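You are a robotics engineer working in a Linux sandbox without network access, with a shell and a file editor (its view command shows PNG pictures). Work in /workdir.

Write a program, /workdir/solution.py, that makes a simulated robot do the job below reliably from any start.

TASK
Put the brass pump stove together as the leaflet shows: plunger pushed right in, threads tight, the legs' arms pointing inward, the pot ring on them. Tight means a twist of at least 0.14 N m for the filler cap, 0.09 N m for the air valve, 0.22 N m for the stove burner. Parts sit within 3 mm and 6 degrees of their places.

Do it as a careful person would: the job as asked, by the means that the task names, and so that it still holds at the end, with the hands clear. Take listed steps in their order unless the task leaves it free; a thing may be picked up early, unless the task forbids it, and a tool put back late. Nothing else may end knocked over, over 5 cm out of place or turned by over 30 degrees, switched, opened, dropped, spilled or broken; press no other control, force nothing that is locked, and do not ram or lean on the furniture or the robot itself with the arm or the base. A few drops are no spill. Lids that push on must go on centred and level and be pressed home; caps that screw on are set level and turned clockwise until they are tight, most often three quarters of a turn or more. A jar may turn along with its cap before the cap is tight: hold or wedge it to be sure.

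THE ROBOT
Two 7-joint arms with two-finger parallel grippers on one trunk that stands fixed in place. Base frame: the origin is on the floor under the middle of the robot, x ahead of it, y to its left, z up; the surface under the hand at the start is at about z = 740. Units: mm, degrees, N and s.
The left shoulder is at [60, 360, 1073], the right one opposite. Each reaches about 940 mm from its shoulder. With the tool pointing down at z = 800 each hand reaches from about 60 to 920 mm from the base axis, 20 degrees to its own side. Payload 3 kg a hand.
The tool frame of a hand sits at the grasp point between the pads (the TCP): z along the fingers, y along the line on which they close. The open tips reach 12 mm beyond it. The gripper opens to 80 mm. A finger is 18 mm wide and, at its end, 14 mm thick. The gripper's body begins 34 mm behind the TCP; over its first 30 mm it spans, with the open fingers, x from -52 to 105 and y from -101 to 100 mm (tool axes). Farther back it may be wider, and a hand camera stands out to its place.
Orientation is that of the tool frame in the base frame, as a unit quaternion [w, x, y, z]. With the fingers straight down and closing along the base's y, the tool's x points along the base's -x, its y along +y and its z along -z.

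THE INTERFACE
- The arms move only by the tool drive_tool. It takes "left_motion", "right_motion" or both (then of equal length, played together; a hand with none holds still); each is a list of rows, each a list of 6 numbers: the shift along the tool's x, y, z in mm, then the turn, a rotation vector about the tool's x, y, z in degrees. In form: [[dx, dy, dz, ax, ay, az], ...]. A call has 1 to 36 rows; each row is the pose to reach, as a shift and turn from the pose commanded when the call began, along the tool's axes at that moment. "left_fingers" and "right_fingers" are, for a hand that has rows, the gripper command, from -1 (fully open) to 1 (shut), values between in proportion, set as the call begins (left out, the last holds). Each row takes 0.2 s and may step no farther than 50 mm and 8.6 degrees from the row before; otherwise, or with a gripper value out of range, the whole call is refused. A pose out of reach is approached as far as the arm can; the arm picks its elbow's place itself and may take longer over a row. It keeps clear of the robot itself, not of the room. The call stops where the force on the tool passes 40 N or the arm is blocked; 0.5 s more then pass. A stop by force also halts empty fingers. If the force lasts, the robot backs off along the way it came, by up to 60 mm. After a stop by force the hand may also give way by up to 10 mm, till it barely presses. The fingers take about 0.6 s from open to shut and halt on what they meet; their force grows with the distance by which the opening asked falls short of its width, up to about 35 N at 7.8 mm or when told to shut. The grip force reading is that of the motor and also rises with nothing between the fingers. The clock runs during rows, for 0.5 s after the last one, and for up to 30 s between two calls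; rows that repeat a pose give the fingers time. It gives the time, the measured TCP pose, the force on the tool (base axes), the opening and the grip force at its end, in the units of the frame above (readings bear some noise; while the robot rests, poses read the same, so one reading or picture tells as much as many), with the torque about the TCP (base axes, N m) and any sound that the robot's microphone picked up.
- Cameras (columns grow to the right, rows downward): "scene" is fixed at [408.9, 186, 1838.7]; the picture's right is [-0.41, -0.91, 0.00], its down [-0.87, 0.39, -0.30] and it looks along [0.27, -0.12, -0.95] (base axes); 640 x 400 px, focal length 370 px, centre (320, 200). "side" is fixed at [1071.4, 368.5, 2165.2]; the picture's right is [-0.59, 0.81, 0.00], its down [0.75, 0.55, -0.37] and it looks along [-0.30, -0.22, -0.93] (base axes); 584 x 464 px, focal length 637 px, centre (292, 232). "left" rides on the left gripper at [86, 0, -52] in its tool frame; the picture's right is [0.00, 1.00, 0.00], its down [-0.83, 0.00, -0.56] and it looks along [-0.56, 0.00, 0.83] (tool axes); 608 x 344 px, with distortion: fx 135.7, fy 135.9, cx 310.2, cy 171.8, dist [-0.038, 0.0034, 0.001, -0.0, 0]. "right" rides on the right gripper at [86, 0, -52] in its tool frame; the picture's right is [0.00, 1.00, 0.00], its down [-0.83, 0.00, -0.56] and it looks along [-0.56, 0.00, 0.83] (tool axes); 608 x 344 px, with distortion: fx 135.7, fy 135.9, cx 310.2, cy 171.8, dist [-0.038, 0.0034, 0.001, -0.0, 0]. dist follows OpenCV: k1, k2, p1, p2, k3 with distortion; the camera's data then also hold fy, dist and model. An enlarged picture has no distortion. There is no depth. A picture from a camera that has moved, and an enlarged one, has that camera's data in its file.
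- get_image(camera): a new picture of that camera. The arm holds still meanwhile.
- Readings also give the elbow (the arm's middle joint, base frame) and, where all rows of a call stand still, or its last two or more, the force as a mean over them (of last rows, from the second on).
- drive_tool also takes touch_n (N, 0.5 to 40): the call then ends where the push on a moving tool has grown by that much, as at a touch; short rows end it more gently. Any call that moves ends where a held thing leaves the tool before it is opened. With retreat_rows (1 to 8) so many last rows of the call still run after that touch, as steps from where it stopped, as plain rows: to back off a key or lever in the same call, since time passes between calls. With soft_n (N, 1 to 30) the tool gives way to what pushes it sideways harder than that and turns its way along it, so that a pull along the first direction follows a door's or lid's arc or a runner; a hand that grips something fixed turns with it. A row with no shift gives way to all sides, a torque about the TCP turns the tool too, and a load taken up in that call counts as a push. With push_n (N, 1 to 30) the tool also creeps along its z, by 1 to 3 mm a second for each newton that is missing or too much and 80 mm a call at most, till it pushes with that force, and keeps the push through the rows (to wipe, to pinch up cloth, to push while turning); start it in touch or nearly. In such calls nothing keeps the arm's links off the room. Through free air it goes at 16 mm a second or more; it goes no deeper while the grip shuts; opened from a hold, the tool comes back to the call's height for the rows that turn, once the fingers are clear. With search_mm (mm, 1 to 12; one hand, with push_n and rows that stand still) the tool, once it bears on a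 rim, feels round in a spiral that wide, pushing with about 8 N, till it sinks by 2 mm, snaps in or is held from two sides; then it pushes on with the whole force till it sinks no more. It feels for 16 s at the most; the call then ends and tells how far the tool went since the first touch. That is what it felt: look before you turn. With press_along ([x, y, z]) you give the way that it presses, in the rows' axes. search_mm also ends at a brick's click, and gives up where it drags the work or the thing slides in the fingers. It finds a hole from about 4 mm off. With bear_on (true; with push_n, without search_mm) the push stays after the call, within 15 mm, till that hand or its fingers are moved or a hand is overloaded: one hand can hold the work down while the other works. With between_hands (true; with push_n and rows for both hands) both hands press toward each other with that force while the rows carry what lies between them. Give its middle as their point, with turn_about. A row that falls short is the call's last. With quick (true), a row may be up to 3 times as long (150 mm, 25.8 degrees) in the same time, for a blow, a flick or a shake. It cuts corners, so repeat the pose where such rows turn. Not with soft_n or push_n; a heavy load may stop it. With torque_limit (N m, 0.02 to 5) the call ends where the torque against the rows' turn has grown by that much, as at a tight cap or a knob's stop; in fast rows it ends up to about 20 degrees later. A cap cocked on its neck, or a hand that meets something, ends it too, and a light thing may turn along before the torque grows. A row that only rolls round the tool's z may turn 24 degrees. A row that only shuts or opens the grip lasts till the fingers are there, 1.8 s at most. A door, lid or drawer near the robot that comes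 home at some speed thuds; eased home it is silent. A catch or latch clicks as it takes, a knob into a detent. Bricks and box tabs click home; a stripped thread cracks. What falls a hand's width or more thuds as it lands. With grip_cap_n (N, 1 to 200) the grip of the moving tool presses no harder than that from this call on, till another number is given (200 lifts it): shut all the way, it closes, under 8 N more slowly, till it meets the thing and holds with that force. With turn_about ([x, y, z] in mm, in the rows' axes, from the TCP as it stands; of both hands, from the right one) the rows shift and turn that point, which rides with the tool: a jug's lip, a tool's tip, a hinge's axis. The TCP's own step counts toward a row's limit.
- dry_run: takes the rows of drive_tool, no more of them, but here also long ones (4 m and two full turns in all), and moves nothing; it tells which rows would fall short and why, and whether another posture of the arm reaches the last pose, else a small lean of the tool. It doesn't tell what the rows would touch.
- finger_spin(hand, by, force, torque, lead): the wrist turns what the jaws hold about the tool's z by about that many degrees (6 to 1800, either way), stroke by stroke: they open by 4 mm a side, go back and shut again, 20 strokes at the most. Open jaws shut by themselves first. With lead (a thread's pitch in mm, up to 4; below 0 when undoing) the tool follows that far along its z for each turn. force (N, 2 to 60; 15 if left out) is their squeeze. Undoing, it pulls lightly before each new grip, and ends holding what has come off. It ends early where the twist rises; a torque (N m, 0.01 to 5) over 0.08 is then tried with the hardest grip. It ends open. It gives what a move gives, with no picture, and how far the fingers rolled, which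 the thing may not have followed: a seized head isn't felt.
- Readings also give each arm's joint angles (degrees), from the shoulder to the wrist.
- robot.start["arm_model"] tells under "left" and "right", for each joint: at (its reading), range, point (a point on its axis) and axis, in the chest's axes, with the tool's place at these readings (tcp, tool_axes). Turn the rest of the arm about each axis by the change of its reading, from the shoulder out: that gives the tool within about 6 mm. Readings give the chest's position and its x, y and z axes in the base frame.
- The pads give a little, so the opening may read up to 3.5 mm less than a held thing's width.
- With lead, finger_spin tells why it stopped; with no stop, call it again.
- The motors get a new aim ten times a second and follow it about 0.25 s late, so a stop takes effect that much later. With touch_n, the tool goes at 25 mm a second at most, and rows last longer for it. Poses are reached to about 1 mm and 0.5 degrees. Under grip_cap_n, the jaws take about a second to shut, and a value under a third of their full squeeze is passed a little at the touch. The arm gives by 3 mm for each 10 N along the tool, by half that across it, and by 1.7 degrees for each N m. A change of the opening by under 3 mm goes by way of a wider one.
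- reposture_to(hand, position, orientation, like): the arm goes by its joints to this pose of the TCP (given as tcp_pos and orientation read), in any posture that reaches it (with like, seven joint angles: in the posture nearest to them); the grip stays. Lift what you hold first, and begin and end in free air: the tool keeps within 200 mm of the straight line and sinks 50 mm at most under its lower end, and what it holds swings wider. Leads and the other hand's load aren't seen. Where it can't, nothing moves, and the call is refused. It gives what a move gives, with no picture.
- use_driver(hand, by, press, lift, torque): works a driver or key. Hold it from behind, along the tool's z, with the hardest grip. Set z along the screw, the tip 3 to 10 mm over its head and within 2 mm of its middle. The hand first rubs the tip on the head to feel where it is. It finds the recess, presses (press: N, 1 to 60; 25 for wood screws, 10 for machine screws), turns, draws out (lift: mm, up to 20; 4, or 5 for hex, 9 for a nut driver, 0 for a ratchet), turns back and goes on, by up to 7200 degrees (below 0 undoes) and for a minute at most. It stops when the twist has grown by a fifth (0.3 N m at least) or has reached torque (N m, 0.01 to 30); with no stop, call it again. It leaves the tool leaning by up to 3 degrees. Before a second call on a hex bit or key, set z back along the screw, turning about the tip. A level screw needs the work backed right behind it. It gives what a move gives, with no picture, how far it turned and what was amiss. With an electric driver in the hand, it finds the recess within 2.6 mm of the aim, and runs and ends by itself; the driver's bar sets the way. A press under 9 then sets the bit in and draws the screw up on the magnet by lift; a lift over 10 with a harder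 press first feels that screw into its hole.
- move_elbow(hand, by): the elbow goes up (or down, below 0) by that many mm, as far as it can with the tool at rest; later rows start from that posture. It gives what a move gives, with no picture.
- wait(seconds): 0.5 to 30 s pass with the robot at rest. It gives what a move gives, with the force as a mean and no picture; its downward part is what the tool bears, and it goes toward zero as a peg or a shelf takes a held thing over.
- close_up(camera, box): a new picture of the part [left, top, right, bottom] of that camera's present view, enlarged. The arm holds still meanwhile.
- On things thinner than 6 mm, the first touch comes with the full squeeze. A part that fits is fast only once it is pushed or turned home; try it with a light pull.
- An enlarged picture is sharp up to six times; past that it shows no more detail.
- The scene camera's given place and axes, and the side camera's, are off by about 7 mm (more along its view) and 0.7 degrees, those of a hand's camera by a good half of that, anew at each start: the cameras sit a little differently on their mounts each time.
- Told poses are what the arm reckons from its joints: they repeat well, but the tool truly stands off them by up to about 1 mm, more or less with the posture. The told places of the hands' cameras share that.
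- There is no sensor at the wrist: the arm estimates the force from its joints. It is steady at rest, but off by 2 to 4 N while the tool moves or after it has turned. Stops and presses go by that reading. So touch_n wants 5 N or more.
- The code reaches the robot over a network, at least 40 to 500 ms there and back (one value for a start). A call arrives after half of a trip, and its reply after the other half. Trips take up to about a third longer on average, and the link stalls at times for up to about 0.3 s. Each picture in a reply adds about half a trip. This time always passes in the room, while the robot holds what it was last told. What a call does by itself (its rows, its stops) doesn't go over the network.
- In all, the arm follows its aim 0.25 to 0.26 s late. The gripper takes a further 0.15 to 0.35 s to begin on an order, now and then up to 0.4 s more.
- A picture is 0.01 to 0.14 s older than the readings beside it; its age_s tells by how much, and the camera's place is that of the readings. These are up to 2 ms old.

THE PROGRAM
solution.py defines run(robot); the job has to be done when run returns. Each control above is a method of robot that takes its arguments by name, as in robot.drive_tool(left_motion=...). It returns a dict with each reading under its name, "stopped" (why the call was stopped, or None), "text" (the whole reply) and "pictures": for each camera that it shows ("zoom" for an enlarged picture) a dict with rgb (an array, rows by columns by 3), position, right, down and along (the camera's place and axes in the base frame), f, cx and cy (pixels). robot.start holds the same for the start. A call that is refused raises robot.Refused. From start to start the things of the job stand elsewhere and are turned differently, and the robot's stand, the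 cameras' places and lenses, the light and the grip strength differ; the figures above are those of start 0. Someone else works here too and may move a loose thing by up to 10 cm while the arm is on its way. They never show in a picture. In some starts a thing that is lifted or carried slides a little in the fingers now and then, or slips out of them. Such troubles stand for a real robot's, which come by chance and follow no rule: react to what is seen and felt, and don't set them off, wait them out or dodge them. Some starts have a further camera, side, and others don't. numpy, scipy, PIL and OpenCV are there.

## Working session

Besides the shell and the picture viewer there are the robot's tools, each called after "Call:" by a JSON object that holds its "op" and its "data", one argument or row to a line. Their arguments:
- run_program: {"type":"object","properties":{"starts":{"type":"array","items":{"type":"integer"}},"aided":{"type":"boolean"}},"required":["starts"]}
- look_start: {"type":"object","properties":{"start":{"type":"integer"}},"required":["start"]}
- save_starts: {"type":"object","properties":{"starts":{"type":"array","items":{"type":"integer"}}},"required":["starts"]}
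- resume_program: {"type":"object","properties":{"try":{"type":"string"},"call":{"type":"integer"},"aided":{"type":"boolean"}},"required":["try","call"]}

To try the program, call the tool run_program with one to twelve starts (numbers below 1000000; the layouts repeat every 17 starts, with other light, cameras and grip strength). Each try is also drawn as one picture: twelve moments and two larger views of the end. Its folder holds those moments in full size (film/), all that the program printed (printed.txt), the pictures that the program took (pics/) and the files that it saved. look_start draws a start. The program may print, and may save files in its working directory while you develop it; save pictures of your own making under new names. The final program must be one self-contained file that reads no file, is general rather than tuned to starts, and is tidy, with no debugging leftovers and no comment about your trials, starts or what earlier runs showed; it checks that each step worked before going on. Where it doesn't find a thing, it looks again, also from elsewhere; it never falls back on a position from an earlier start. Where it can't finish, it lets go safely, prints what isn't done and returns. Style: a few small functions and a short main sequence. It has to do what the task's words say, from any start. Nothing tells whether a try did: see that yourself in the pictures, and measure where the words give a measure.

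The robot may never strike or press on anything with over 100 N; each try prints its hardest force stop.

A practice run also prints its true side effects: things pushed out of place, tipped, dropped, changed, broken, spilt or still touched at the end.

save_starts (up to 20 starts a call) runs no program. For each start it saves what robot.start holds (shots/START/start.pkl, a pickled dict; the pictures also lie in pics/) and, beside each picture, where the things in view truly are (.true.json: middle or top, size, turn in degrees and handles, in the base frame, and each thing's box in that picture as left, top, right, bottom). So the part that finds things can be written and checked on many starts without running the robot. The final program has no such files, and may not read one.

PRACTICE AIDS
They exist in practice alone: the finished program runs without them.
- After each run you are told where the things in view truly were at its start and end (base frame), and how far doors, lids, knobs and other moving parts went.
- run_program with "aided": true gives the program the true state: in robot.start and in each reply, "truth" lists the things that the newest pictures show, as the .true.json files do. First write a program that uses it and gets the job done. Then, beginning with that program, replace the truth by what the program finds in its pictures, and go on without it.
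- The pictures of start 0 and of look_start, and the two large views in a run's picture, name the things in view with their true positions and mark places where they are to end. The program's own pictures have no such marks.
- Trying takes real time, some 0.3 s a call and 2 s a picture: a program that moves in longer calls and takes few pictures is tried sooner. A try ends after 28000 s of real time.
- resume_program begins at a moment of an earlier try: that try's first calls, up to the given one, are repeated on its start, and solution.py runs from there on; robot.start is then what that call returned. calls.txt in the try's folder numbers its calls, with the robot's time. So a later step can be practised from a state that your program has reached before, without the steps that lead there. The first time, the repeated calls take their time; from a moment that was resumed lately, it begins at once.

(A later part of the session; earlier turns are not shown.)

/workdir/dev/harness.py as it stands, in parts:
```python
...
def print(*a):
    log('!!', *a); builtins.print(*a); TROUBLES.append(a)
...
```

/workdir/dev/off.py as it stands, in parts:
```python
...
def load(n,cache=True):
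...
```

Call:
{"op": "run_program", "data": {
  "starts": [25,27,20,18],
  "aided": true
}}

```text
start 25: the program ran to its end; ended at 650 s after 381 calls; force stops 0; side effects: none; picture: runs/038_start25/film.png
truly, at the start (base frame, mm): brass stove tank middle [884.0, 28.0, 798.0], turned -100.0 degrees; pump plunger middle [651.0, -255.0, 773.0], turned -180.0 degrees; spirit dish middle [714.0, 517.0, 746.0], turned -44.0 degrees; flame ring middle [733.0, -203.0, 761.0], turned -105.0 degrees; flame spreader middle [585.0, -91.0, 748.0], turned -121.0 degrees; stove leg middle [824.0, -230.0, 838.0], turned 0.0 degrees; stove leg middle [824.0, -290.0, 838.0], turned 0.0 degrees; stove leg middle [824.0, -350.0, 838.0], turned 0.0 degrees; pot ring middle [792.0, 362.0, 768.0], turned -96.0 degrees; filler cap middle [653.0, 244.0, 757.0], turned -73.0 degrees; air valve middle [650.0, 452.0, 766.0], turned 50.0 degrees; stove burner middle [728.0, 6.0, 774.0], turned -120.0 degrees; grate board middle [748.0, 367.0, 752.0], turned -96.0 degrees; burner board middle [745.0, -250.0, 761.0], turned -90.0 degrees
truly, at the end (base frame, mm): brass stove tank middle [685.0, 10.0, 798.0], turned -110.0 degrees; pump plunger middle [651.0, -255.0, 773.0], turned -180.0 degrees; spirit dish middle [714.0, 517.0, 746.0], turned -44.0 degrees; flame ring middle [733.0, -203.0, 761.0], turned -105.0 degrees; flame spreader middle [585.0, -91.0, 748.0], turned -121.0 degrees; stove leg middle [824.0, -230.0, 838.0], turned 0.0 degrees; stove leg middle [824.0, -290.0, 838.0], turned 0.0 degrees; stove leg middle [824.0, -350.0, 838.0], turned 0.0 degrees; pot ring middle [792.0, 362.0, 768.0], turned -96.0 degrees; filler cap middle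 [650.0, 58.0, 830.0], turned -48.0 degrees; air valve middle [655.0, 282.0, 757.0], turned 1.0 degrees; stove burner middle [689.0, -421.0, 774.0], turned -175.0 degrees; grate board middle [748.0, 367.0, 752.0], turned -96.0 degrees; burner board middle [745.0, -250.0, 761.0], turned -90.0 degrees
Trouble: the burner has slipped out of the fingers.
Trouble: the filler cap has slipped out of the fingers.
Trouble: the air valve has slipped out of the fingers.
Trouble: no hand can get at the air valve.
Trouble: no hand can get at the air valve.
Trouble: no hand can get at the air valve.
Trouble: no hand can get at the air valve.
Trouble: no hand can get at the air valve.
Trouble: no hand can get at the air valve.
Not done: the air valve is not in its place.
Not done: the pump plunger is not in its place.
Not done: the spirit dish is not in its place.
Not done: the burner is not in its place.
Not done: the flame ring is not in its place.
Not done: the flame spreader is not in its place.
Not done: the leg 1 is not in its place.
Not done: the leg 2 is not in its place.
Not done: the leg 3 is not in its place.
Not done: the pot ring is not in its place.

start 27: the program ran to its end; ended at 427 s after 193 calls; force stops 0; side effects: none; picture: runs/038_start27/film.png
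truly, at the start (base frame, mm): brass stove tank middle [776.0, 22.0, 798.0], turned -112.0 degrees; pump plunger middle [651.0, -283.0, 773.0], turned -179.0 degrees; spirit dish middle [600.0, 386.0, 746.0], turned -132.0 degrees; flame ring middle [731.0, -276.0, 761.0], turned -89.0 degrees; flame spreader middle [592.0, -333.0, 748.0], turned -77.0 degrees; stove leg middle [824.0, -254.0, 838.0], turned 1.0 degrees; stove leg middle [825.0, -314.0, 838.0], turned 1.0 degrees; stove leg middle [827.0, -374.0, 838.0], turned 1.0 degrees; pot ring middle [820.0, 323.0, 768.0], turned -94.0 degrees; filler cap middle [627.0, 492.0, 751.0], turned 72.0 degrees; air valve middle [696.0, 198.0, 754.0], turned -142.0 degrees; stove burner middle [598.0, 83.0, 774.0], turned 133.0 degrees; burner board middle [746.0, -275.0, 761.0], turned -89.0 degrees
truly, at the end (base frame, mm): brass stove tank middle [708.0, -16.0, 798.0], turned -101.0 degrees; pump plunger middle [651.0, -283.0, 773.0], turned -179.0 degrees; spirit dish middle [600.0, 386.0, 746.0], turned -132.0 degrees; flame ring middle [731.0, -276.0, 761.0], turned -89.0 degrees; flame spreader middle [592.0, -333.0, 748.0], turned -77.0 degrees; stove leg middle [824.0, -254.0, 838.0], turned 1.0 degrees; stove leg middle [825.0, -314.0, 838.0], turned 1.0 degrees; stove leg middle [827.0, -374.0, 838.0], turned 1.0 degrees; pot ring middle [820.0, 323.0, 768.0], turned -94.0 degrees; filler cap middle [662.0, 123.0, 751.0], turned 55.0 degrees; air valve middle [696.0, 198.0, 754.0], turned -142.0 degrees; stove burner middle [590.0, 68.0, 760.0], turned 131.0 degrees; burner board middle [746.0, -275.0, 761.0], turned -89.0 degrees; grate board middle [775.0, 326.0, 752.0], turned -94.0 degrees
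Trouble: the filler cap has slipped out of the fingers.
Trouble: no hand can get at the filler cap.
Trouble: no hand can get at the filler cap.
Trouble: no hand can get at the filler cap.
Trouble: no hand can get at the filler cap.
Trouble: no hand can get at the filler cap.
Trouble: no hand can get at the filler cap.
Not done: the filler cap is not in its place.
Not done: the air valve is not in its place.
Not done: the pump plunger is not in its place.
Not done: the spirit dish is not in its place.
Not done: the burner is not in its place.
Not done: the flame ring is not in its place.
Not done: the flame spreader is not in its place.
Not done: the leg 1 is not in its place.
Not done: the leg 2 is not in its place.
Not done: the leg 3 is not in its place.
Not done: the pot ring is not in its place.

start 20: the program ran to its end; ended at 1192 s after 766 calls; force stops 0; side effects: none; picture: runs/038_start20/film.png
truly, at the start (base frame, mm): brass stove tank middle [811.0, 85.0, 798.0], turned 16.0 degrees; pump plunger middle [651.0, -206.0, 773.0], turned -180.0 degrees; spirit dish middle [589.0, 448.0, 746.0], turned 162.0 degrees; flame ring middle [739.0, -217.0, 761.0], turned -1.0 degrees; flame spreader middle [687.0, -360.0, 748.0], turned 146.0 degrees; stove leg middle [824.0, -180.0, 838.0], turned 0.0 degrees; stove leg middle [824.0, -240.0, 838.0], turned 0.0 degrees; stove leg middle [824.0, -300.0, 838.0], turned 0.0 degrees; pot ring middle [823.0, 357.0, 768.0], turned -87.0 degrees; filler cap middle [889.0, 226.0, 757.0], turned -2.0 degrees; air valve middle [568.0, 380.0, 754.0], turned 116.0 degrees; stove burner middle [794.0, -373.0, 774.0], turned 145.0 degrees; burner board middle [745.0, -200.0, 761.0], turned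 -90.0 degrees; grate board middle [778.0, 354.0, 752.0], turned -87.0 degrees
truly, at the end (base frame, mm): brass stove tank middle [655.0, 48.0, 798.0], turned -85.0 degrees; pump plunger middle [651.0, -206.0, 773.0], turned -180.0 degrees; spirit dish middle [589.0, 448.0, 746.0], turned 162.0 degrees; flame ring middle [739.0, -217.0, 761.0], turned -1.0 degrees; flame spreader middle [687.0, -360.0, 748.0], turned 146.0 degrees; stove leg middle [824.0, -180.0, 838.0], turned 0.0 degrees; stove leg middle [824.0, -240.0, 838.0], turned 0.0 degrees; stove leg middle [824.0, -300.0, 838.0], turned 0.0 degrees; pot ring middle [823.0, 357.0, 768.0], turned -87.0 degrees; filler cap middle [798.0, 223.0, 752.0], turned -172.0 degrees; air valve middle [568.0, 380.0, 754.0], turned 116.0 degrees; stove burner middle [794.0, -373.0, 774.0], turned 145.0 degrees; grate board middle [778.0, 354.0, 752.0], turned -87.0 degrees; burner board middle [745.0, -200.0, 761.0], turned -90.0 degrees
Trouble: the filler cap has slipped out of the fingers.
Trouble: the filler cap is nowhere to be seen.
Trouble: the filler cap is nowhere to be seen.
Trouble: the filler cap is nowhere to be seen.
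Trouble: the filler cap is nowhere to be seen.
Trouble: the filler cap is nowhere to be seen.
Trouble: the filler cap is nowhere to be seen.
Not done: the filler cap is not in its place.
Not done: the air valve is not in its place.
Not done: the pump plunger is not in its place.
Not done: the spirit dish is not in its place.
Not done: the burner is not in its place.
Not done: the flame ring is not in its place.
Not done: the flame spreader is not in its place.
Not done: the leg 1 is not in its place.
Not done: the leg 2 is not in its place.
Not done: the leg 3 is not in its place.
Not done: the pot ring is not in its place.

start 18: the program ran to its end; ended at 1184 s after 896 calls; force stops 0; side effects: none; picture: runs/038_start18/film.png
truly, at the start (base frame, mm): brass stove tank middle [776.0, 99.0, 798.0], turned -108.0 degrees; pump plunger middle [661.0, -214.0, 773.0], turned -173.0 degrees; spirit dish middle [645.0, 367.0, 758.0], turned 142.0 degrees; flame ring middle [742.0, -172.0, 761.0], turned 92.0 degrees; flame spreader middle [827.0, -113.0, 760.0], turned -28.0 degrees; stove leg middle [831.0, -168.0, 838.0], turned 7.0 degrees; stove leg middle [838.0, -228.0, 838.0], turned 7.0 degrees; stove leg middle [845.0, -288.0, 838.0], turned 7.0 degrees; pot ring middle [777.0, 392.0, 768.0], turned -99.0 degrees; filler cap middle [572.0, 357.0, 751.0], turned 50.0 degrees; air valve middle [754.0, 504.0, 766.0], turned -10.0 degrees; stove burner middle [644.0, -312.0, 786.0], turned 111.0 degrees; burner board middle [754.0, -198.0, 761.0], turned -83.0 degrees
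truly, at the end (base frame, mm): brass stove tank middle [661.0, 59.0, 798.0], turned -88.0 degrees; pump plunger middle [661.0, -214.0, 773.0], turned -173.0 degrees; spirit dish middle [645.0, 367.0, 758.0], turned 142.0 degrees; flame ring middle [742.0, -172.0, 761.0], turned 92.0 degrees; flame spreader middle [827.0, -113.0, 760.0], turned -28.0 degrees; stove leg middle [831.0, -168.0, 838.0], turned 7.0 degrees; stove leg middle [838.0, -228.0, 838.0], turned 7.0 degrees; stove leg middle [845.0, -288.0, 838.0], turned 7.0 degrees; pot ring middle [777.0, 392.0, 768.0], turned -99.0 degrees; filler cap middle [612.0, 91.0, 830.0], turned 24.0 degrees; air valve middle [741.0, 471.0, 760.0], turned -5.0 degrees; stove burner middle [644.0, -312.0, 786.0], turned 111.0 degrees; grate board middle [732.0, 399.0, 752.0], turned -99.0 degrees; burner board middle [754.0, -198.0, 761.0], turned -83.0 degrees
Trouble: the filler cap has slipped out of the fingers.
Trouble: the air valve has slipped out of the fingers.
Trouble: the air valve is nowhere to be seen.
Trouble: the air valve is nowhere to be seen.
Trouble: the air valve is nowhere to be seen.
Trouble: the air valve is nowhere to be seen.
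Trouble: the air valve is nowhere to be seen.
Trouble: the air valve is nowhere to be seen.
Not done: the air valve is not in its place.
Not done: the pump plunger is not in its place.
Not done: the spirit dish is not in its place.
Not done: the burner is not in its place.
Not done: the flame ring is not in its place.
Not done: the flame spreader is not in its place.
Not done: the leg 1 is not in its place.
Not done: the leg 2 is not in its place.
Not done: the leg 3 is not in its place.
Not done: the pot ring is not in its place.
```

```bash
cd /workdir && sed -i "s/if r.startswith(('width','touch')):continue/if r.startswith(('width','touch','!! Not done')) or re.match(r't-?\\\\d',r) or 'slipped' in r or 'check_seat valve' in r and 'tilt 0\/0' in r:continue/; s/big(e\[1\])>1.7/big(e[1])>2.6/; s/big(d\[1\])>1.7/big(d[1])>2.2/" dev/lg.py && python dev/lg.py '038*'
```

```text
== 038_start18
#89 126s PLACE_TANK TANK; take tank L^0; take tank L^0
#116 186s CAP; take cap L^0; SOUND heard: thud; DROP cap 6 14 [598.9 170 858.6]
  #137 inspect cap False sh 0.10/0.08/0.07 [599.1 169.9 751.] tilt0 yaw-19 d0 ERR[10.1 -65.1 0] tilt 0/0; take cap L^0; low4.7; seat[4.6 0.2 0.2]; T11; T10; T18; T7; T22; T6; T10; T21; T24; seat[-0.3 0.1 0.4]
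#269 401s VALVE; take valve L^0; DROP valve 0 18 [720.7 408. 839.1]
  #290 inspect valve False sh 0.29/0.29/0.29 [721.2 408.1 765.8] tilt0 yaw-13 d0 ERR[-19.8 -62.9 5.8] tilt 0/62 yaw-7.9
  #309 inspect valve False sh 0.39/0.32/0.30 [724.4 343.6 759.2] tilt70 yaw129 d0 ERR[-16.6 -127.4 -0.8] tilt 70/62 yaw-45.6
  #313 inspect valve False sh 0.35/0.28/0.23 [746.2 324.9 761.8] tilt70 yaw153 d0 ERR[5.2 -146.1 1.8] tilt 70/62 yaw-21.8
  #359 inspect valve False sh 0.38/0.32/0.27 [666.3 150.6 747.9] tilt103 yaw-176 d0 ERR[-74.7 -320.4 -12.1] tilt 103/62 yaw8.5
  #363 inspect valve False sh 0.38/0.37/0.35 [762.1 449.6 763.4] tilt104 yaw-7 d0 ERR[21.1 -21.4 3.4] tilt 104/62 yaw-1.6
  #390 inspect valve False sh 0.38/0.36/0.35 [762.1 449.6 763.4] tilt104 yaw-7 d0 ERR[21.1 -21.4 3.4] tilt 104/62 yaw-1.6
  #390 !! Trouble: the valve is nowhere to be seen.
  #400 inspect valve False sh 0.37/0.32/0.32 [762.1 449.6 763.4] tilt104 yaw-7 d0 ERR[21.1 -21.4 3.4] tilt 104/62 yaw-1.6
  #419 inspect valve False sh 0.40/0.39/0.37 [746. 326.9 755.6] tilt72 yaw151 d0 ERR[5. -144.1 -4.4] tilt 72/62 yaw-23.5
  #423 inspect valve False sh 0.31/0.28/0.26 [712.9 344.1 766.3] tilt0 yaw129 d0 ERR[-28.1 -126.9 6.3] tilt 0/62 yaw-45.8
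  #427 inspect valve False sh 0.55/0.36/0.35 [741.1 460 758.5] tilt101 yaw22 d0 ERR[0.1 -11. -1.5] tilt 101/62 yaw27.1
  #473 inspect valve False sh 0.36/0.31/0.30 [666.3 148.8 744.9] tilt104 yaw-177 d0 ERR[-74.7 -322.2 -15.1] tilt 104/62 yaw7.9
  #494 !! Trouble: the valve is nowhere to be seen.
  #505 inspect valve False sh 0.45/0.41/0.32 [666.3 148.8 744.9] tilt104 yaw-177 d0 ERR[-74.7 -322.2 -15.1] tilt 104/62 yaw7.9
  #570 inspect valve False sh 0.57/0.40/0.36 [738.9 461.9 756.9] tilt104 yaw26 d0 ERR[-2.1 -9.1 -3.1] tilt 104/62 yaw31.2
  #596 inspect valve False sh 0.37/0.35/0.35 [761.4 449.7 763.4] tilt103 yaw-6 d0 ERR[20.4 -21.3 3.4] tilt 103/62 yaw-1.1
  #596 !! Trouble: the valve is nowhere to be seen.
  #606 inspect valve False sh 0.38/0.38/0.36 [761.4 449.7 763.4] tilt103 yaw-6 d0 ERR[20.4 -21.3 3.4] tilt 103/62 yaw-1.1
  #625 inspect valve False sh 0.34/0.29/0.28 [722.3 346.2 759.4] tilt70 yaw128 d0 ERR[-18.7 -124.8 -0.6] tilt 70/62 yaw-46.7
  #629 inspect valve False sh 0.38/0.30/0.28 [711.5 345.4 766.3] tilt2 yaw128 d0 ERR[-29.5 -125.6 6.3] tilt 2/62 yaw-46.6
  #675 inspect valve False sh 0.33/0.33/0.31 [666.5 150 747.1] tilt103 yaw-175 d0 ERR[-74.5 -321. -12.9] tilt 103/62 yaw9.9
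  #696 !! Trouble: the valve is nowhere to be seen.
  #707 inspect valve False sh 0.39/0.32/0.31 [666.5 150 747.1] tilt103 yaw-175 d0 ERR[-74.5 -321. -12.9] tilt 103/62 yaw9.9
  #790 !! Trouble: the valve is nowhere to be seen.
  #801 inspect valve False sh 0.29/0.27/0.26 [666.5 150 747.1] tilt103 yaw-175 d0 ERR[-74.5 -321. -12.9] tilt 103/62 yaw9.9
  #889 inspect valve False sh 0.58/0.40/0.37 [742.2 459.1 754.9] tilt72 yaw28 d0 ERR[1.2 -11.9 -5.1] tilt 72/62 yaw32.6
  #889 !! Trouble: the valve is nowhere to be seen.
#896 1184s END CPU224 REAL1226
== 038_start20
#106 159s PLACE_TANK TANK; take tank L^0; take tank L^0; take tank R^0
#147 259s CAP; take tank L^0; take cap L^14; DROP cap 15 24 [641. 99.9 896.5]
  #185 inspect cap False sh 0.00/0.00/0.00 [639.1 96.7 751.1] tilt6 yaw-62 d0 ERR[-158.9 -126.3 -0.9] tilt 6/131
  #270 !! Trouble: the cap is nowhere to be seen.
  #281 inspect cap False sh 0.00/0.00/0.00 [639.1 96.7 751.1] tilt6 yaw-62 d0 ERR[-158.9 -126.3 -0.9] tilt 6/131
  #303 inspect cap False sh 0.52/0.28/0.27 [662.3 -47.8 768.3] tilt72 yaw97 d0 ERR[-135.7 -270.8 16.3] tilt 72/131
  #371 !! Trouble: the cap is nowhere to be seen.
  #383 inspect cap False sh 0.58/0.31/0.29 [662.3 -47.8 768.3] tilt72 yaw97 d0 ERR[-135.7 -270.8 16.3] tilt 72/131
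  #469 !! Trouble: the cap is nowhere to be seen.
  #480 inspect cap False sh 0.52/0.26/0.25 [662.3 -47.8 768.3] tilt72 yaw97 d0 ERR[-135.7 -270.8 16.3] tilt 72/131
  #566 !! Trouble: the cap is nowhere to be seen.
  #577 inspect cap False sh 0.63/0.34/0.28 [662.3 -47.8 768.3] tilt72 yaw97 d0 ERR[-135.7 -270.8 16.3] tilt 72/131
  #663 !! Trouble: the cap is nowhere to be seen.
  #674 inspect cap False sh 0.57/0.28/0.27 [662.3 -47.8 768.3] tilt72 yaw97 d0 ERR[-135.7 -270.8 16.3] tilt 72/131
  #760 !! Trouble: the cap is nowhere to be seen.
#766 1192s END CPU341 REAL1301
== 038_start25
#89 152s PLACE_TANK TANK; take burner R^0; DROP burner 6 24 [710.2 -180.7 889.2]
  #113 inspect burner False sh 0.25/0.20/0.18 [710.2 -180.8 785.9] tilt0 yaw-20 d0 ERR[-7.8 -71.8 11.9] tilt 0/0; take burner R^0; low0.2; take tank R^12
#162 309s CAP; take cap L^34; SOUND heard: thud; DROP cap 4 21 [653.8 195.1 867.4]
  #183 inspect cap False sh 0.05/0.04/0.04 [653.3 199.5 755.9] tilt26 yaw14 d0 ERR[-9.7 -136.5 -7.1] tilt 26/0; take cap L^0
  #210 sight_load cap sh 0.34/0.46 d [0.4 1. 2.3] [0.6 1.2 0] ERR[-1.9 1.3 0.4] tilt 1/0; low5.4; seat[4.9 0.6 0.7]; T28; T23; T42; seat[-0.4 0.2 0.1]
#285 489s VALVE; take valve L^0; DROP valve 4 16 [650.5 247. 862.]
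  #306 inspect valve False sh 0.31/0.27/0.23 [649.3 246.7 753.8] tilt0 yaw14 d0 ERR[-5.7 -35.3 -3.2] tilt 0/104 yaw12.9
  #325 inspect valve True sh 0.66/0.60/0.60 [653.7 282.7 756.4] tilt101 yaw1 d1 ERR[-1.3 0.7 -0.6] tilt 101/104 yaw0.3
  #325 !! Trouble: no hand can get at the valve.
  #335 !! Trouble: no hand can get at the valve.
  #345 !! Trouble: no hand can get at the valve.
  #355 !! Trouble: no hand can get at the valve.
  #365 !! Trouble: no hand can get at the valve.
  #375 !! Trouble: no hand can get at the valve.
#381 650s END CPU153 REAL601
== 038_start27
#89 136s PLACE_TANK TANK; take tank L^0
#102 165s CAP; take cap L^0; SOUND heard: thud; DROP cap 13 19 [664.7 52. 867.3]
  #126 inspect cap True sh 0.68/0.55/0.53 [651.3 23.9 757.3] tilt28 yaw-128 d30 ERR[-10.7 -99.1 6.3] tilt 28/0
  #126 !! Trouble: no hand can get at the cap.
  #138 inspect cap True sh 0.57/0.53/0.46 [653.1 30.4 750.2] tilt74 yaw54 d10 ERR[-8.9 -92.6 -0.8] tilt 74/0
  #138 !! Trouble: no hand can get at the cap.
  #150 inspect cap True sh 0.52/0.51/0.48 [650.6 26.1 760.3] tilt28 yaw-128 d11 ERR[-11.4 -96.9 9.3] tilt 28/0
  #150 !! Trouble: no hand can get at the cap.
  #163 inspect cap True sh 0.57/0.54/0.48 [650.3 25.5 752.6] tilt68 yaw56 d8 ERR[-11.7 -97.5 1.6] tilt 68/0
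  #163 !! Trouble: no hand can get at the cap.
  #175 inspect cap True sh 0.63/0.58/0.56 [650.9 30.2 756.5] tilt63 yaw55 d6 ERR[-11.1 -92.8 5.5] tilt 63/0
  #175 !! Trouble: no hand can get at the cap.
  #187 inspect cap True sh 0.61/0.54/0.50 [649.8 32.1 760.6] tilt63 yaw55 d5 ERR[-12.2 -90.9 9.6] tilt 63/0
  #187 !! Trouble: no hand can get at the cap.
#193 426s END CPU139 REAL403
```

```bash
cd /workdir; df -h /workdir | tail -1; du -sh runs; python - <<'E'
import pickle
d=pickle.load(open('runs/038_start18/s0427.pkl','rb'))
for t in d['truth']:
    if 'valve' in t['name']:print(t)
E
ls runs/038_start18/pics | sed -n '100,104p'; cat runs/038_start18/pics/$(ls runs/038_start18/pics | grep 'zoom.json' | sed -n 50p); cat dev/x2.py | head -20
```

```text
/dev/vda        252G  6.3G   75G   8% /
4.8G	runs
{'name': 'air valve', 'centre': [741.0, 471.0, 760.0], 'size': [28.0, 12.0, 28.0], 'yaw': -5.0, 'tilt': 62, 'foot_top_z': [741.0, 780.0]}
069_zoom.png
073_zoom.json
073_zoom.png
076_zoom.json
076_zoom.png
{"position": [636.7, 447.3, 920.9], "right": [0.0047, 1.0, 0.0021], "down": [0.8284, -0.005, 0.5601], "along": [0.5601, -0.0009, -0.8284], "f": 426.0, "cx": 579.3, "cy": 445.4, "age_s": 0.047}def experiment(room):
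    grips = TANK.grips
    for use in (grips[1:], grips[:1]):
        TANK.grips = use; T = TANK.pose
        g = plan(room, TANK, [Goal(T @ turn(z=-80), 0)]); take(room, TANK, g); a = g.arm; t = unit(cross(UP, a.pose[:3, 3] - T[:3, 3]) * [1, 1, 0]); t *= np.sign(t @ [1, 1, 0])
        for goal in (shift(*70 * t) @ T, T, T @ turn(z=-80), shift(60, 40) @ T, T):
            a.follow([p @ inv(a.hold) for p in slide_path(TANK.pose, goal)]); a.shoot(TANK.points)
            log('X', a.width, '%.2f' % a.twist, P.last[a.side + '_ft_force'], err(TANK))
        let_go(a); refind(room, TANK)
```

```bash
cd /workdir; ls; wc -l src/*.py; ls dev; ls runs 2>/dev/null | tail -20
```

```text
dev
lay.py
mont.py
pics
runs
shots
solution.py
src
src_035
src_lift
start0
v
   88 src/a_geom.py
   96 src/b_shape.py
  137 src/c_parts.py
  160 src/d_vision.py
  168 src/e_arm.py
   54 src/f_calib.py
  168 src/g_find.py
  194 src/h_plan.py
  161 src/i_look.py
  325 src/j_handle.py
  208 src/k_job.py
 1759 total
ba.py
build.py
e1.py
e2.py
e3.py
e4.py
e5.py
e6.py
e7.py
ed.py
fitm.py
fitpad.py
fitpot.py
fittank.py
harness.py
lg.py
lib0.py
models.py
off.py
q.py
q1.py
q2.py
q3.py
rect.py
slides.py
t1.py
t2.py
t3.py
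t4.py
t5.py
t6.py
t6all.sh
t7.py
turns.py
why.py
x1.py
x2.py
033_start2
033_start7
033_start9
034_start11
034_start12
034_start2
034_start4
034_start7
034_start9
035_start28
035_start30
035_start31
035_start32
036_start23
036_start25
037_start25
038_start18
038_start20
038_start25
038_start27
```

```bash
cd /workdir; cat src/a_geom.py src/b_shape.py src/c_parts.py
```

```text
"""Puts the brass pump stove together in the leaflet's order.

Things are found by fitting the outlines of their shapes to the edges in the pictures.
Poses are 4 x 4 matrices in the base frame; units are mm, degrees, N and N m.
"""
from contextlib import suppress
from dataclasses import dataclass, replace
from functools import cached_property
from itertools import combinations, product, takewhile

import cv2
import numpy as np
from scipy import ndimage
from scipy.linalg import block_diag
from scipy.optimize import least_squares
from scipy.spatial import cKDTree
from scipy.spatial.transform import Rotation

# ---------------------------------------------------------------- geometry

EYE, AXES, UP = np.eye(4), np.eye(3), np.array([0.0, 0.0, 1.0])


def unit(v):
    return v / (np.linalg.norm(v, axis=-1, keepdims=True) + 1e-12)


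def shift(x=0.0, y=0.0, z=0.0):
    pose = np.eye(4)
    pose[:3, 3] = x, y, z
    return pose


def turn(x=0.0, y=0.0, z=0.0):
    pose = np.eye(4)
    pose[:3, :3] = cv2.Rodrigues(np.radians([x, y, z]))[0]
    return pose


def inv(pose):
    return np.linalg.inv(pose)


def apply(pose, points):
    return np.asarray(points) @ pose[:3, :3].T + pose[:3, 3]


def as_row(pose):
    return np.r_[pose[:3, 3], Rotation.from_matrix(pose[:3, :3]).as_rotvec(degrees=True)]


def as_pose(row):
    return shift(*row[:3]) @ turn(*row[3:])


def about(point, motion):
    return shift(*point) @ motion @ shift(*-np.asarray(point))


def angle(a, b):
    return np.degrees(np.arccos(np.clip(np.dot(a, b), -1, 1)))


def distance(a, b):
    return np.linalg.norm(np.subtract(a, b), axis=-1)


def heading(v):
    return np.degrees(np.arctan2(v[1], v[0]))


def grid(*axes):
    return np.stack(np.meshgrid(*axes, indexing="ij"), -1)


def thin(points, pitch):
    """The first of the points in each cube of that size."""
    return points[np.unique(np.round(points / pitch) @ [1e8, 1e4, 1], return_index=True)[1]]


def cross(a, b):
    return np.array([a[1] * b[2] - a[2] * b[1], a[2] * b[0] - a[0] * b[2], a[0] * b[1] - a[1] * b[0]])


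def wrap(degrees):
    return (degrees + 180) % 360 - 180


# ---------------------------------------------------------------- shapes


def polygon(sides):
    a = 2 * np.pi * (np.arange(sides) + 0.5) / sides
    return np.c_[np.cos(a), np.sin(a)] / np.cos(np.pi / sides)


ROUND, SLIM, SQUARE = polygon(48), polygon(24), polygon(4)


class Solid:
    """A convex section, scaled along z by a closed profile of (scale, z) corners."""

    def __init__(self, profile, section=ROUND, at=EYE):
        self.profile, self.section, self.at = np.array(profile, float), np.array(section, float), at

    def contains(self, points):
        p = apply(inv(self.at), points)
        normals = (np.roll(self.section, -1, 0) - self.section) @ [[0, -1], [1, 0]]
        normals /= (normals * self.section).sum(1)[:, None]
        r = np.hypot(p[:, 0], p[:, 1]) if len(normals) > 8 else (p[:, :2] @ normals.T).max(1)
        inside = np.zeros(len(p), bool)
        for (r0, z0), (r1, z1) in zip(self.profile, np.roll(self.profile, -1, 0)):
            if z0 != z1:
                inside ^= ((z0 > p[:, 2]) != (z1 > p[:, 2])) & (r < r0 + (p[:, 2] - z0) * (r1 - r0) / (z1 - z0))
        return inside

    def edges(self, spacing):
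        """Short pieces of the mesh's edges: middle, vector and the normals of the faces on both sides."""
        v = apply(self.at, [[(*(r * s), z) for s in self.section] for r, z in self.profile])
        around, along = np.roll(v, -1, 1) - v, np.roll(v, -1, 0) - v
        face = unit(np.cross(around + np.roll(around, -1, 0), along))
        edges = np.concatenate([np.stack([v, around, face, np.roll(face, 1, 0)], 2),
                                np.stack([v, along, face, np.roll(face, 1, 1)], 2)]).reshape(-1, 4, 3)
        bend = np.linalg.norm(edges[:, 2] - edges[:, 3], axis=1)
        count = np.ceil(np.linalg.norm(edges[:, 1], axis=1) / spacing - 1e-6).astype(int) * (bend > 1e-4)
        pieces = np.repeat(edges, count, 0)
        pieces[:, 1] /= np.repeat(count, count)[:, None]
        pieces[:, 0] += pieces[:, 1] * np.concatenate([np.arange(n) + 0.5 for n in count])[:, None]
        return pieces


def rod(radius, z0, z1, section=ROUND, at=EYE):
    return Solid([(0, z0), (radius, z0), (radius, z1), (0, z1)], section, at)


def box(x0, x1, y0, y1, z0, z1, at=EYE):
    return rod(1, z0, z1, SQUARE * [(x1 - x0) / 2, (y1 - y0) / 2], at @ shift((x0 + x1) / 2, (y0 + y1) / 2))


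class Shape:
    """A union of solids that knows its outline from any viewpoint."""

    def __init__(self, *solids, spacing=1.5):
        edges = [solid.edges(spacing) for solid in solids]
        self.pieces = np.concatenate(edges)
        points = self.pieces[:, 0]
        self.sharp = (self.pieces[:, 2] * self.pieces[:, 3]).sum(1) < 0.8
        self.cell = spacing / 3
        self.low, self.high = points.min(0) - 2 * self.cell, points.max(0) + 2 * self.cell
        filled = np.zeros(((self.high - self.low) / self.cell).astype(int) + 2, bool)
        for solid, own in zip(solids, edges):
            span = ((own[:, 0] - self.low) / self.cell).astype(int)
            cells = grid(*map(np.arange, span.min(0), span.max(0) + 2)).reshape(-1, 3)
            filled[tuple(cells[solid.contains(self.low + self.cell * cells)].T)] = True
        self.core = ndimage.binary_erosion(filled)
        self.skin = thin(np.r_[points[self.sharp], self.low + self.cell * np.argwhere(filled & ~self.core)], 3)
        self.shell = thin(self.skin, 11)
        self.middle = np.array([0, 0, (self.low[2] + self.high[2]) / 2])
        self.radius = np.linalg.norm(points - self.middle, axis=1).max()

    def hides(self, points, eye):
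        """Which points the shape hides from the eye, all in its own frame."""
        rays = unit(eye - points) + 1e-9
        a, b = (self.low - points) / rays, (self.high - points) / rays
        enter, leave = np.maximum(np.minimum(a, b).max(1), self.cell), np.maximum(a, b).min(1)
        hidden = leave > enter
        steps = enter[hidden, None] + (leave - enter)[hidden, None] * np.linspace(0, 1, 28) ** 1.5
        cells = ((points - self.low)[hidden, None] + steps[..., None] * rays[hidden, None]) / self.cell + 0.5
        index = np.ravel_multi_index(cells.astype(int).T, self.core.shape, mode="clip")
        hidden[hidden] = self.core.ravel()[index].any(0)
        return hidden

    def outline(self, pose, eye, screens=()):
        """Middles, vectors and weights of the edges seen from the eye, past (shape, pose) screens."""
        own_eye = apply(inv(pose), eye)
        faces = (np.einsum("nkj,nj->nk", self.pieces[:, 2:], own_eye - self.pieces[:, 0]) > 0).sum(1)
        seen = np.flatnonzero((faces == 1) | (self.sharp & (faces == 2)))
        for shape, at in [(self, pose), *screens]:
            seen = seen[~shape.hides(apply(inv(at) @ pose, self.pieces[seen, 0]), apply(inv(at), eye))]
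        points, vectors = apply(pose, self.pieces[seen, 0]), self.pieces[seen, 1] @ pose[:3, :3].T
        length = np.sqrt(np.abs((vectors ** 2).sum(1) - (vectors * unit(points - eye)).sum(1) ** 2))
        return points, vectors, length / faces[seen]


# ---------------------------------------------------------------- the stove and its boards

ANY_SIDE, ANY_PITCH, FLIP = range(0, 360, 15), range(-84, 85, 6), turn(x=180)
SOCKETS, NECK = [turn(z=a) @ shift(90) for a in (60, 180, 300)], turn(z=-120) @ shift(56.1)
DISC = {"tilts": (0, 180), "leanings": (28, 75, 152, 105)}
HOLDERS, BOARD = [shift(108, y) for y in (20, -40, -100)], box(-134.4, 134.4, -119.4, 119.4, 0, 12)


@dataclass
class Grip:
    """Where the pads may sit on a thing, from which sides of its axis and how much pitched against it.

    The hand may come in askew by the `skews`, which the thing takes up by turning as the fingers shut.
    """
    at: np.ndarray
    width: float
    sides: tuple = ANY_SIDE
    pitches: tuple = ANY_PITCH
    cost: float = 0
    skews: tuple = (0,)


def round_grips(width, from_above, from_below):
    return [Grip(shift(z=from_above), width), Grip(shift(z=from_below) @ FLIP, width)]


@dataclass
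class Thread:
    """Its turns and lead, the twist that is tight, the opening that clears the part, and how far it has got."""
    turns: float
    lead: float
    tight: float
    opening: float
    to_go: float = 0
    felt_tight: bool = False


@dataclass(eq=False)
class Thing:
    """It looks the same again after `period` degrees, lies still at the `tilts` and may lean at the `leanings`.

    Its `seat` is in the tank's frame. It meets the stove `entry` mm before it gets there, and has `play` mm there.
    The `misses` are the tool's poses at which taking it has failed.
    """
    name: str
    shape: Shape
    grips: list = ()
    seat: np.ndarray = None
    entry: float = 0
    spins: tuple = ANY_SIDE
    thread: Thread = None
    colour: str = None
    play: float = 2.5
    period: float = 0
    tilts: tuple = (0,)
    leanings: tuple = ()
    pose: np.ndarray = None
    riders: tuple = ()
    misses: tuple = ()
    in_doubt: bool = True

    @property
    def middle(self):
        return apply(self.pose, self.shape.middle)

    @property
    def points(self):
        return apply(self.pose, self.shape.shell)

    def move_to(self, pose):
        """Notes a new pose, for the thing and for all that rides on it."""
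        for rider in self.riders:
            rider.pose = pose @ inv(self.pose) @ rider.pose
        self.pose = pose


TANK = Thing("tank", Shape(
    Solid([(0, 9.6), (78.4, 9.6), (80.5, 10.5), (81.4, 12.6), (81.4, 52.9), (79.6, 55.6), (62, 69.4), (30, 79), (0, 82)],
          polygon(96)),
    Solid([(0, 75), (8.55, 75), (8.55, 100), (3.5, 100), (3.5, 116), (0, 116)], SLIM), rod(9.6, 60, 88, SLIM, NECK),
    Solid([(0, 70), (11.9, 70), (11.9, 108), (10, 108), (8, 106), (8, 75), (0, 75)], SLIM, shift(z=35) @ turn(y=90)),
    *(Solid([(0, 0), (6.8, 0), (6.8, 58), (5.5, 58), (3.6, 56.6), (3.6, 24), (0, 24)], SQUARE, at) for at in SOCKETS),
    spacing=3),
    [Grip(shift(99, 0, 37), 23.8, (0, 180), range(-36, 37, 12)),
     *(Grip(at @ shift(3, 0, 50), 13.6, (0, 180), range(-36, 37, 12)) for at in SOCKETS)],
    colour="brass", period=360)
CAP = Thing("filler cap", Shape(
    Solid([(0, 9), (10, 9), (10, 1.6), (11.6, 0), (15, 0), (15, 13), (6.75, 13), (6.75, 22), (4.55, 22), (2.85, 20.3),
           (2.85, 13), (0, 13)])),
    round_grips(30, 9, 6.5), NECK @ shift(z=79.5), 8.5, thread=Thread(3, 1.5, 0.14, 40), colour="brass", **DISC)
VALVE = Thing("air valve", Shape(
    Solid([(0, 0), (2.5, 0), (2.5, 8.2), (6, 8.2), (6, 11.5), (0, 11.5)], SLIM),
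    rod(1, -1.65, 1.65, [(4.7, -8.5), (13.6, -1.9), (13.6, 7.5), (-13.6, 7.5), (-13.6, -1.9), (-4.7, -8.5)],
        shift(z=20) @ turn(x=90)), spacing=1),
    [Grip(shift(z=21.5), 3.6, (0, 180)), Grip(shift(z=24), 3.6, (0, 180), cost=1, skews=range(-32, 33, 8)),
     Grip(shift(z=22.5), 27.2, (90, 270), cost=4)],
    NECK @ shift(z=93.3), 8.2, thread=Thread(3, 1, 0.09, 36), colour="steel", period=180, tilts=(0, 102), leanings=(70,))
PLUNGER = Thing("pump plunger", Shape(
    Solid([(0, 0), (5.5, 0), (7.4, 2.5), (7.4, 9.8), (2.6, 9.8), (2.6, 58), (5, 58), (7.4, 60.5), (7.4, 70), (10.8, 70),
           (10.8, 88), (8.5, 91), (0, 91)], SLIM)),
    [Grip(shift(z=82.5), 21.6, pitches=(90, -90))], shift(38, 0, 35) @ turn(y=90), 70, tilts=(88,))
DISH = Thing("spirit dish", Shape(Solid([(4.3, 0), (21, 0), (24, 2.8), (24, 11.9), (21.4, 11.9), (21.4, 2), (4.3, 2)])),
             round_grips(48, 9, 3), shift(z=100), 16, colour="brass", **DISC)
BURNER = Thing("burner", Shape(
    Solid([(0, 13), (3.6, 13), (3.6, 1.6), (5.2, 0), (9.8, 0), (9.8, 14.4), (7.3, 14.4), (7.3, 23.4), (0, 23.4)], SLIM),
    Solid([(0, 43), (23.7, 43), (23.7, 46), (19.9, 46), (19.9, 58.2), (17.5, 60.5), (12, 60.5), (12, 66.3), (10.3, 67.8),
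           (0, 67.8)])),
    [Grip(shift(z=55.4), 39.8, pitches=(0,)), Grip(shift(z=44.5), 47.4, cost=1), Grip(shift(z=6) @ FLIP, 19)],
    shift(z=103), 13, thread=Thread(4, 1.25, 0.22, 58), tilts=(0, 180), leanings=(73, 100, 45, 135))
RING = Thing("flame ring", Shape(Solid([(21.1, 0), (24.9, 0), (27.3, 7.5), (27.3, 17.9), (24.3, 17.9)])),
             round_grips(54.6, 13, 9), shift(z=149), 14.5, colour="black", **DISC)
SPREADER = Thing("flame spreader", Shape(
    Solid([(0, 8), (12.3, 8), (12.3, 1.5), (13.8, 0), (16, 0), (16, 13.8), (9, 16.2), (0, 17)])),
    round_grips(32, 13.4, 6.5), shift(z=163.5), 7.3, colour="steel", **DISC)
LEG = Shape(Solid([(0, 0), (2, 0), (3.4, 2), (3.4, 169), (2, 173), (0, 173)], SQUARE), box(-50, 0, -3.4, 3.4, 157, 164),
            spacing=2)
LEGS = [Thing(f"leg {k + 1}", LEG, [Grip(shift(z=158), 6.8, (0, 180)), Grip(shift(z=135), 6.8, (90, 270), cost=3)],
              at @ shift(z=24), 34, (0,), colour="black", play=7, period=360, tilts=(90, -90)) for k, at in enumerate(SOCKETS)]
POT_RING = Thing("pot ring", Shape(
    Solid([(63.1, 0), (76.9, 0), (76.9, 9), (63.1, 9)], polygon(96)),
    *(box(64, 77, -2.5, 2.5, 8.7, 12.8, turn(z=a)) for a in range(0, 360, 60)), spacing=3),
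    [Grip(turn(z=a) @ shift(70, 0, 5), 14.2, (90, 270), (0, -15, 15, -30, 30)) for a in range(0, 360, 20) if a % 60],
    shift(z=188), 9, range(0, 360, 60), colour="steel", period=60, leanings=(8,))
BURNER_BOARD = Thing("burner board", Shape(
    BOARD, *(rod(10, 11, 42, SQUARE, at) for at in HOLDERS), box(-110, -78, -44, -38, 11, 22),
    box(-110, -78, 31, 37, 11, 25.6), *(box(x, x + 4.6, -44, -38, 11, 27.8) for x in (-110, -82.6)),
    *(box(x, x + 4.6, 31, 37, 25, 30.6) for x in (-106.4, -86.2)), spacing=3),
    [Grip(shift(-94, y, 23.4), 6, (0, 180), (0,)) for y in (-41, 34)], period=360)
GRATE_BOARD = Thing("grate board", Shape(
    BOARD, box(-21, 111, 31, 39, 11, 22), box(-21, 111, -39, -31, 11, 22),
    Solid([(3.2, 11), (9, 11), (9, 24), (3.2, 24)], SLIM, shift(-92)), spacing=3), period=360)

PARTS = [CAP, VALVE, PLUNGER, DISH, BURNER, RING, SPREADER, *LEGS, POT_RING]
BOARDS = [BURNER_BOARD, GRATE_BOARD]
THINGS = [*BOARDS, TANK, *PARTS]
```

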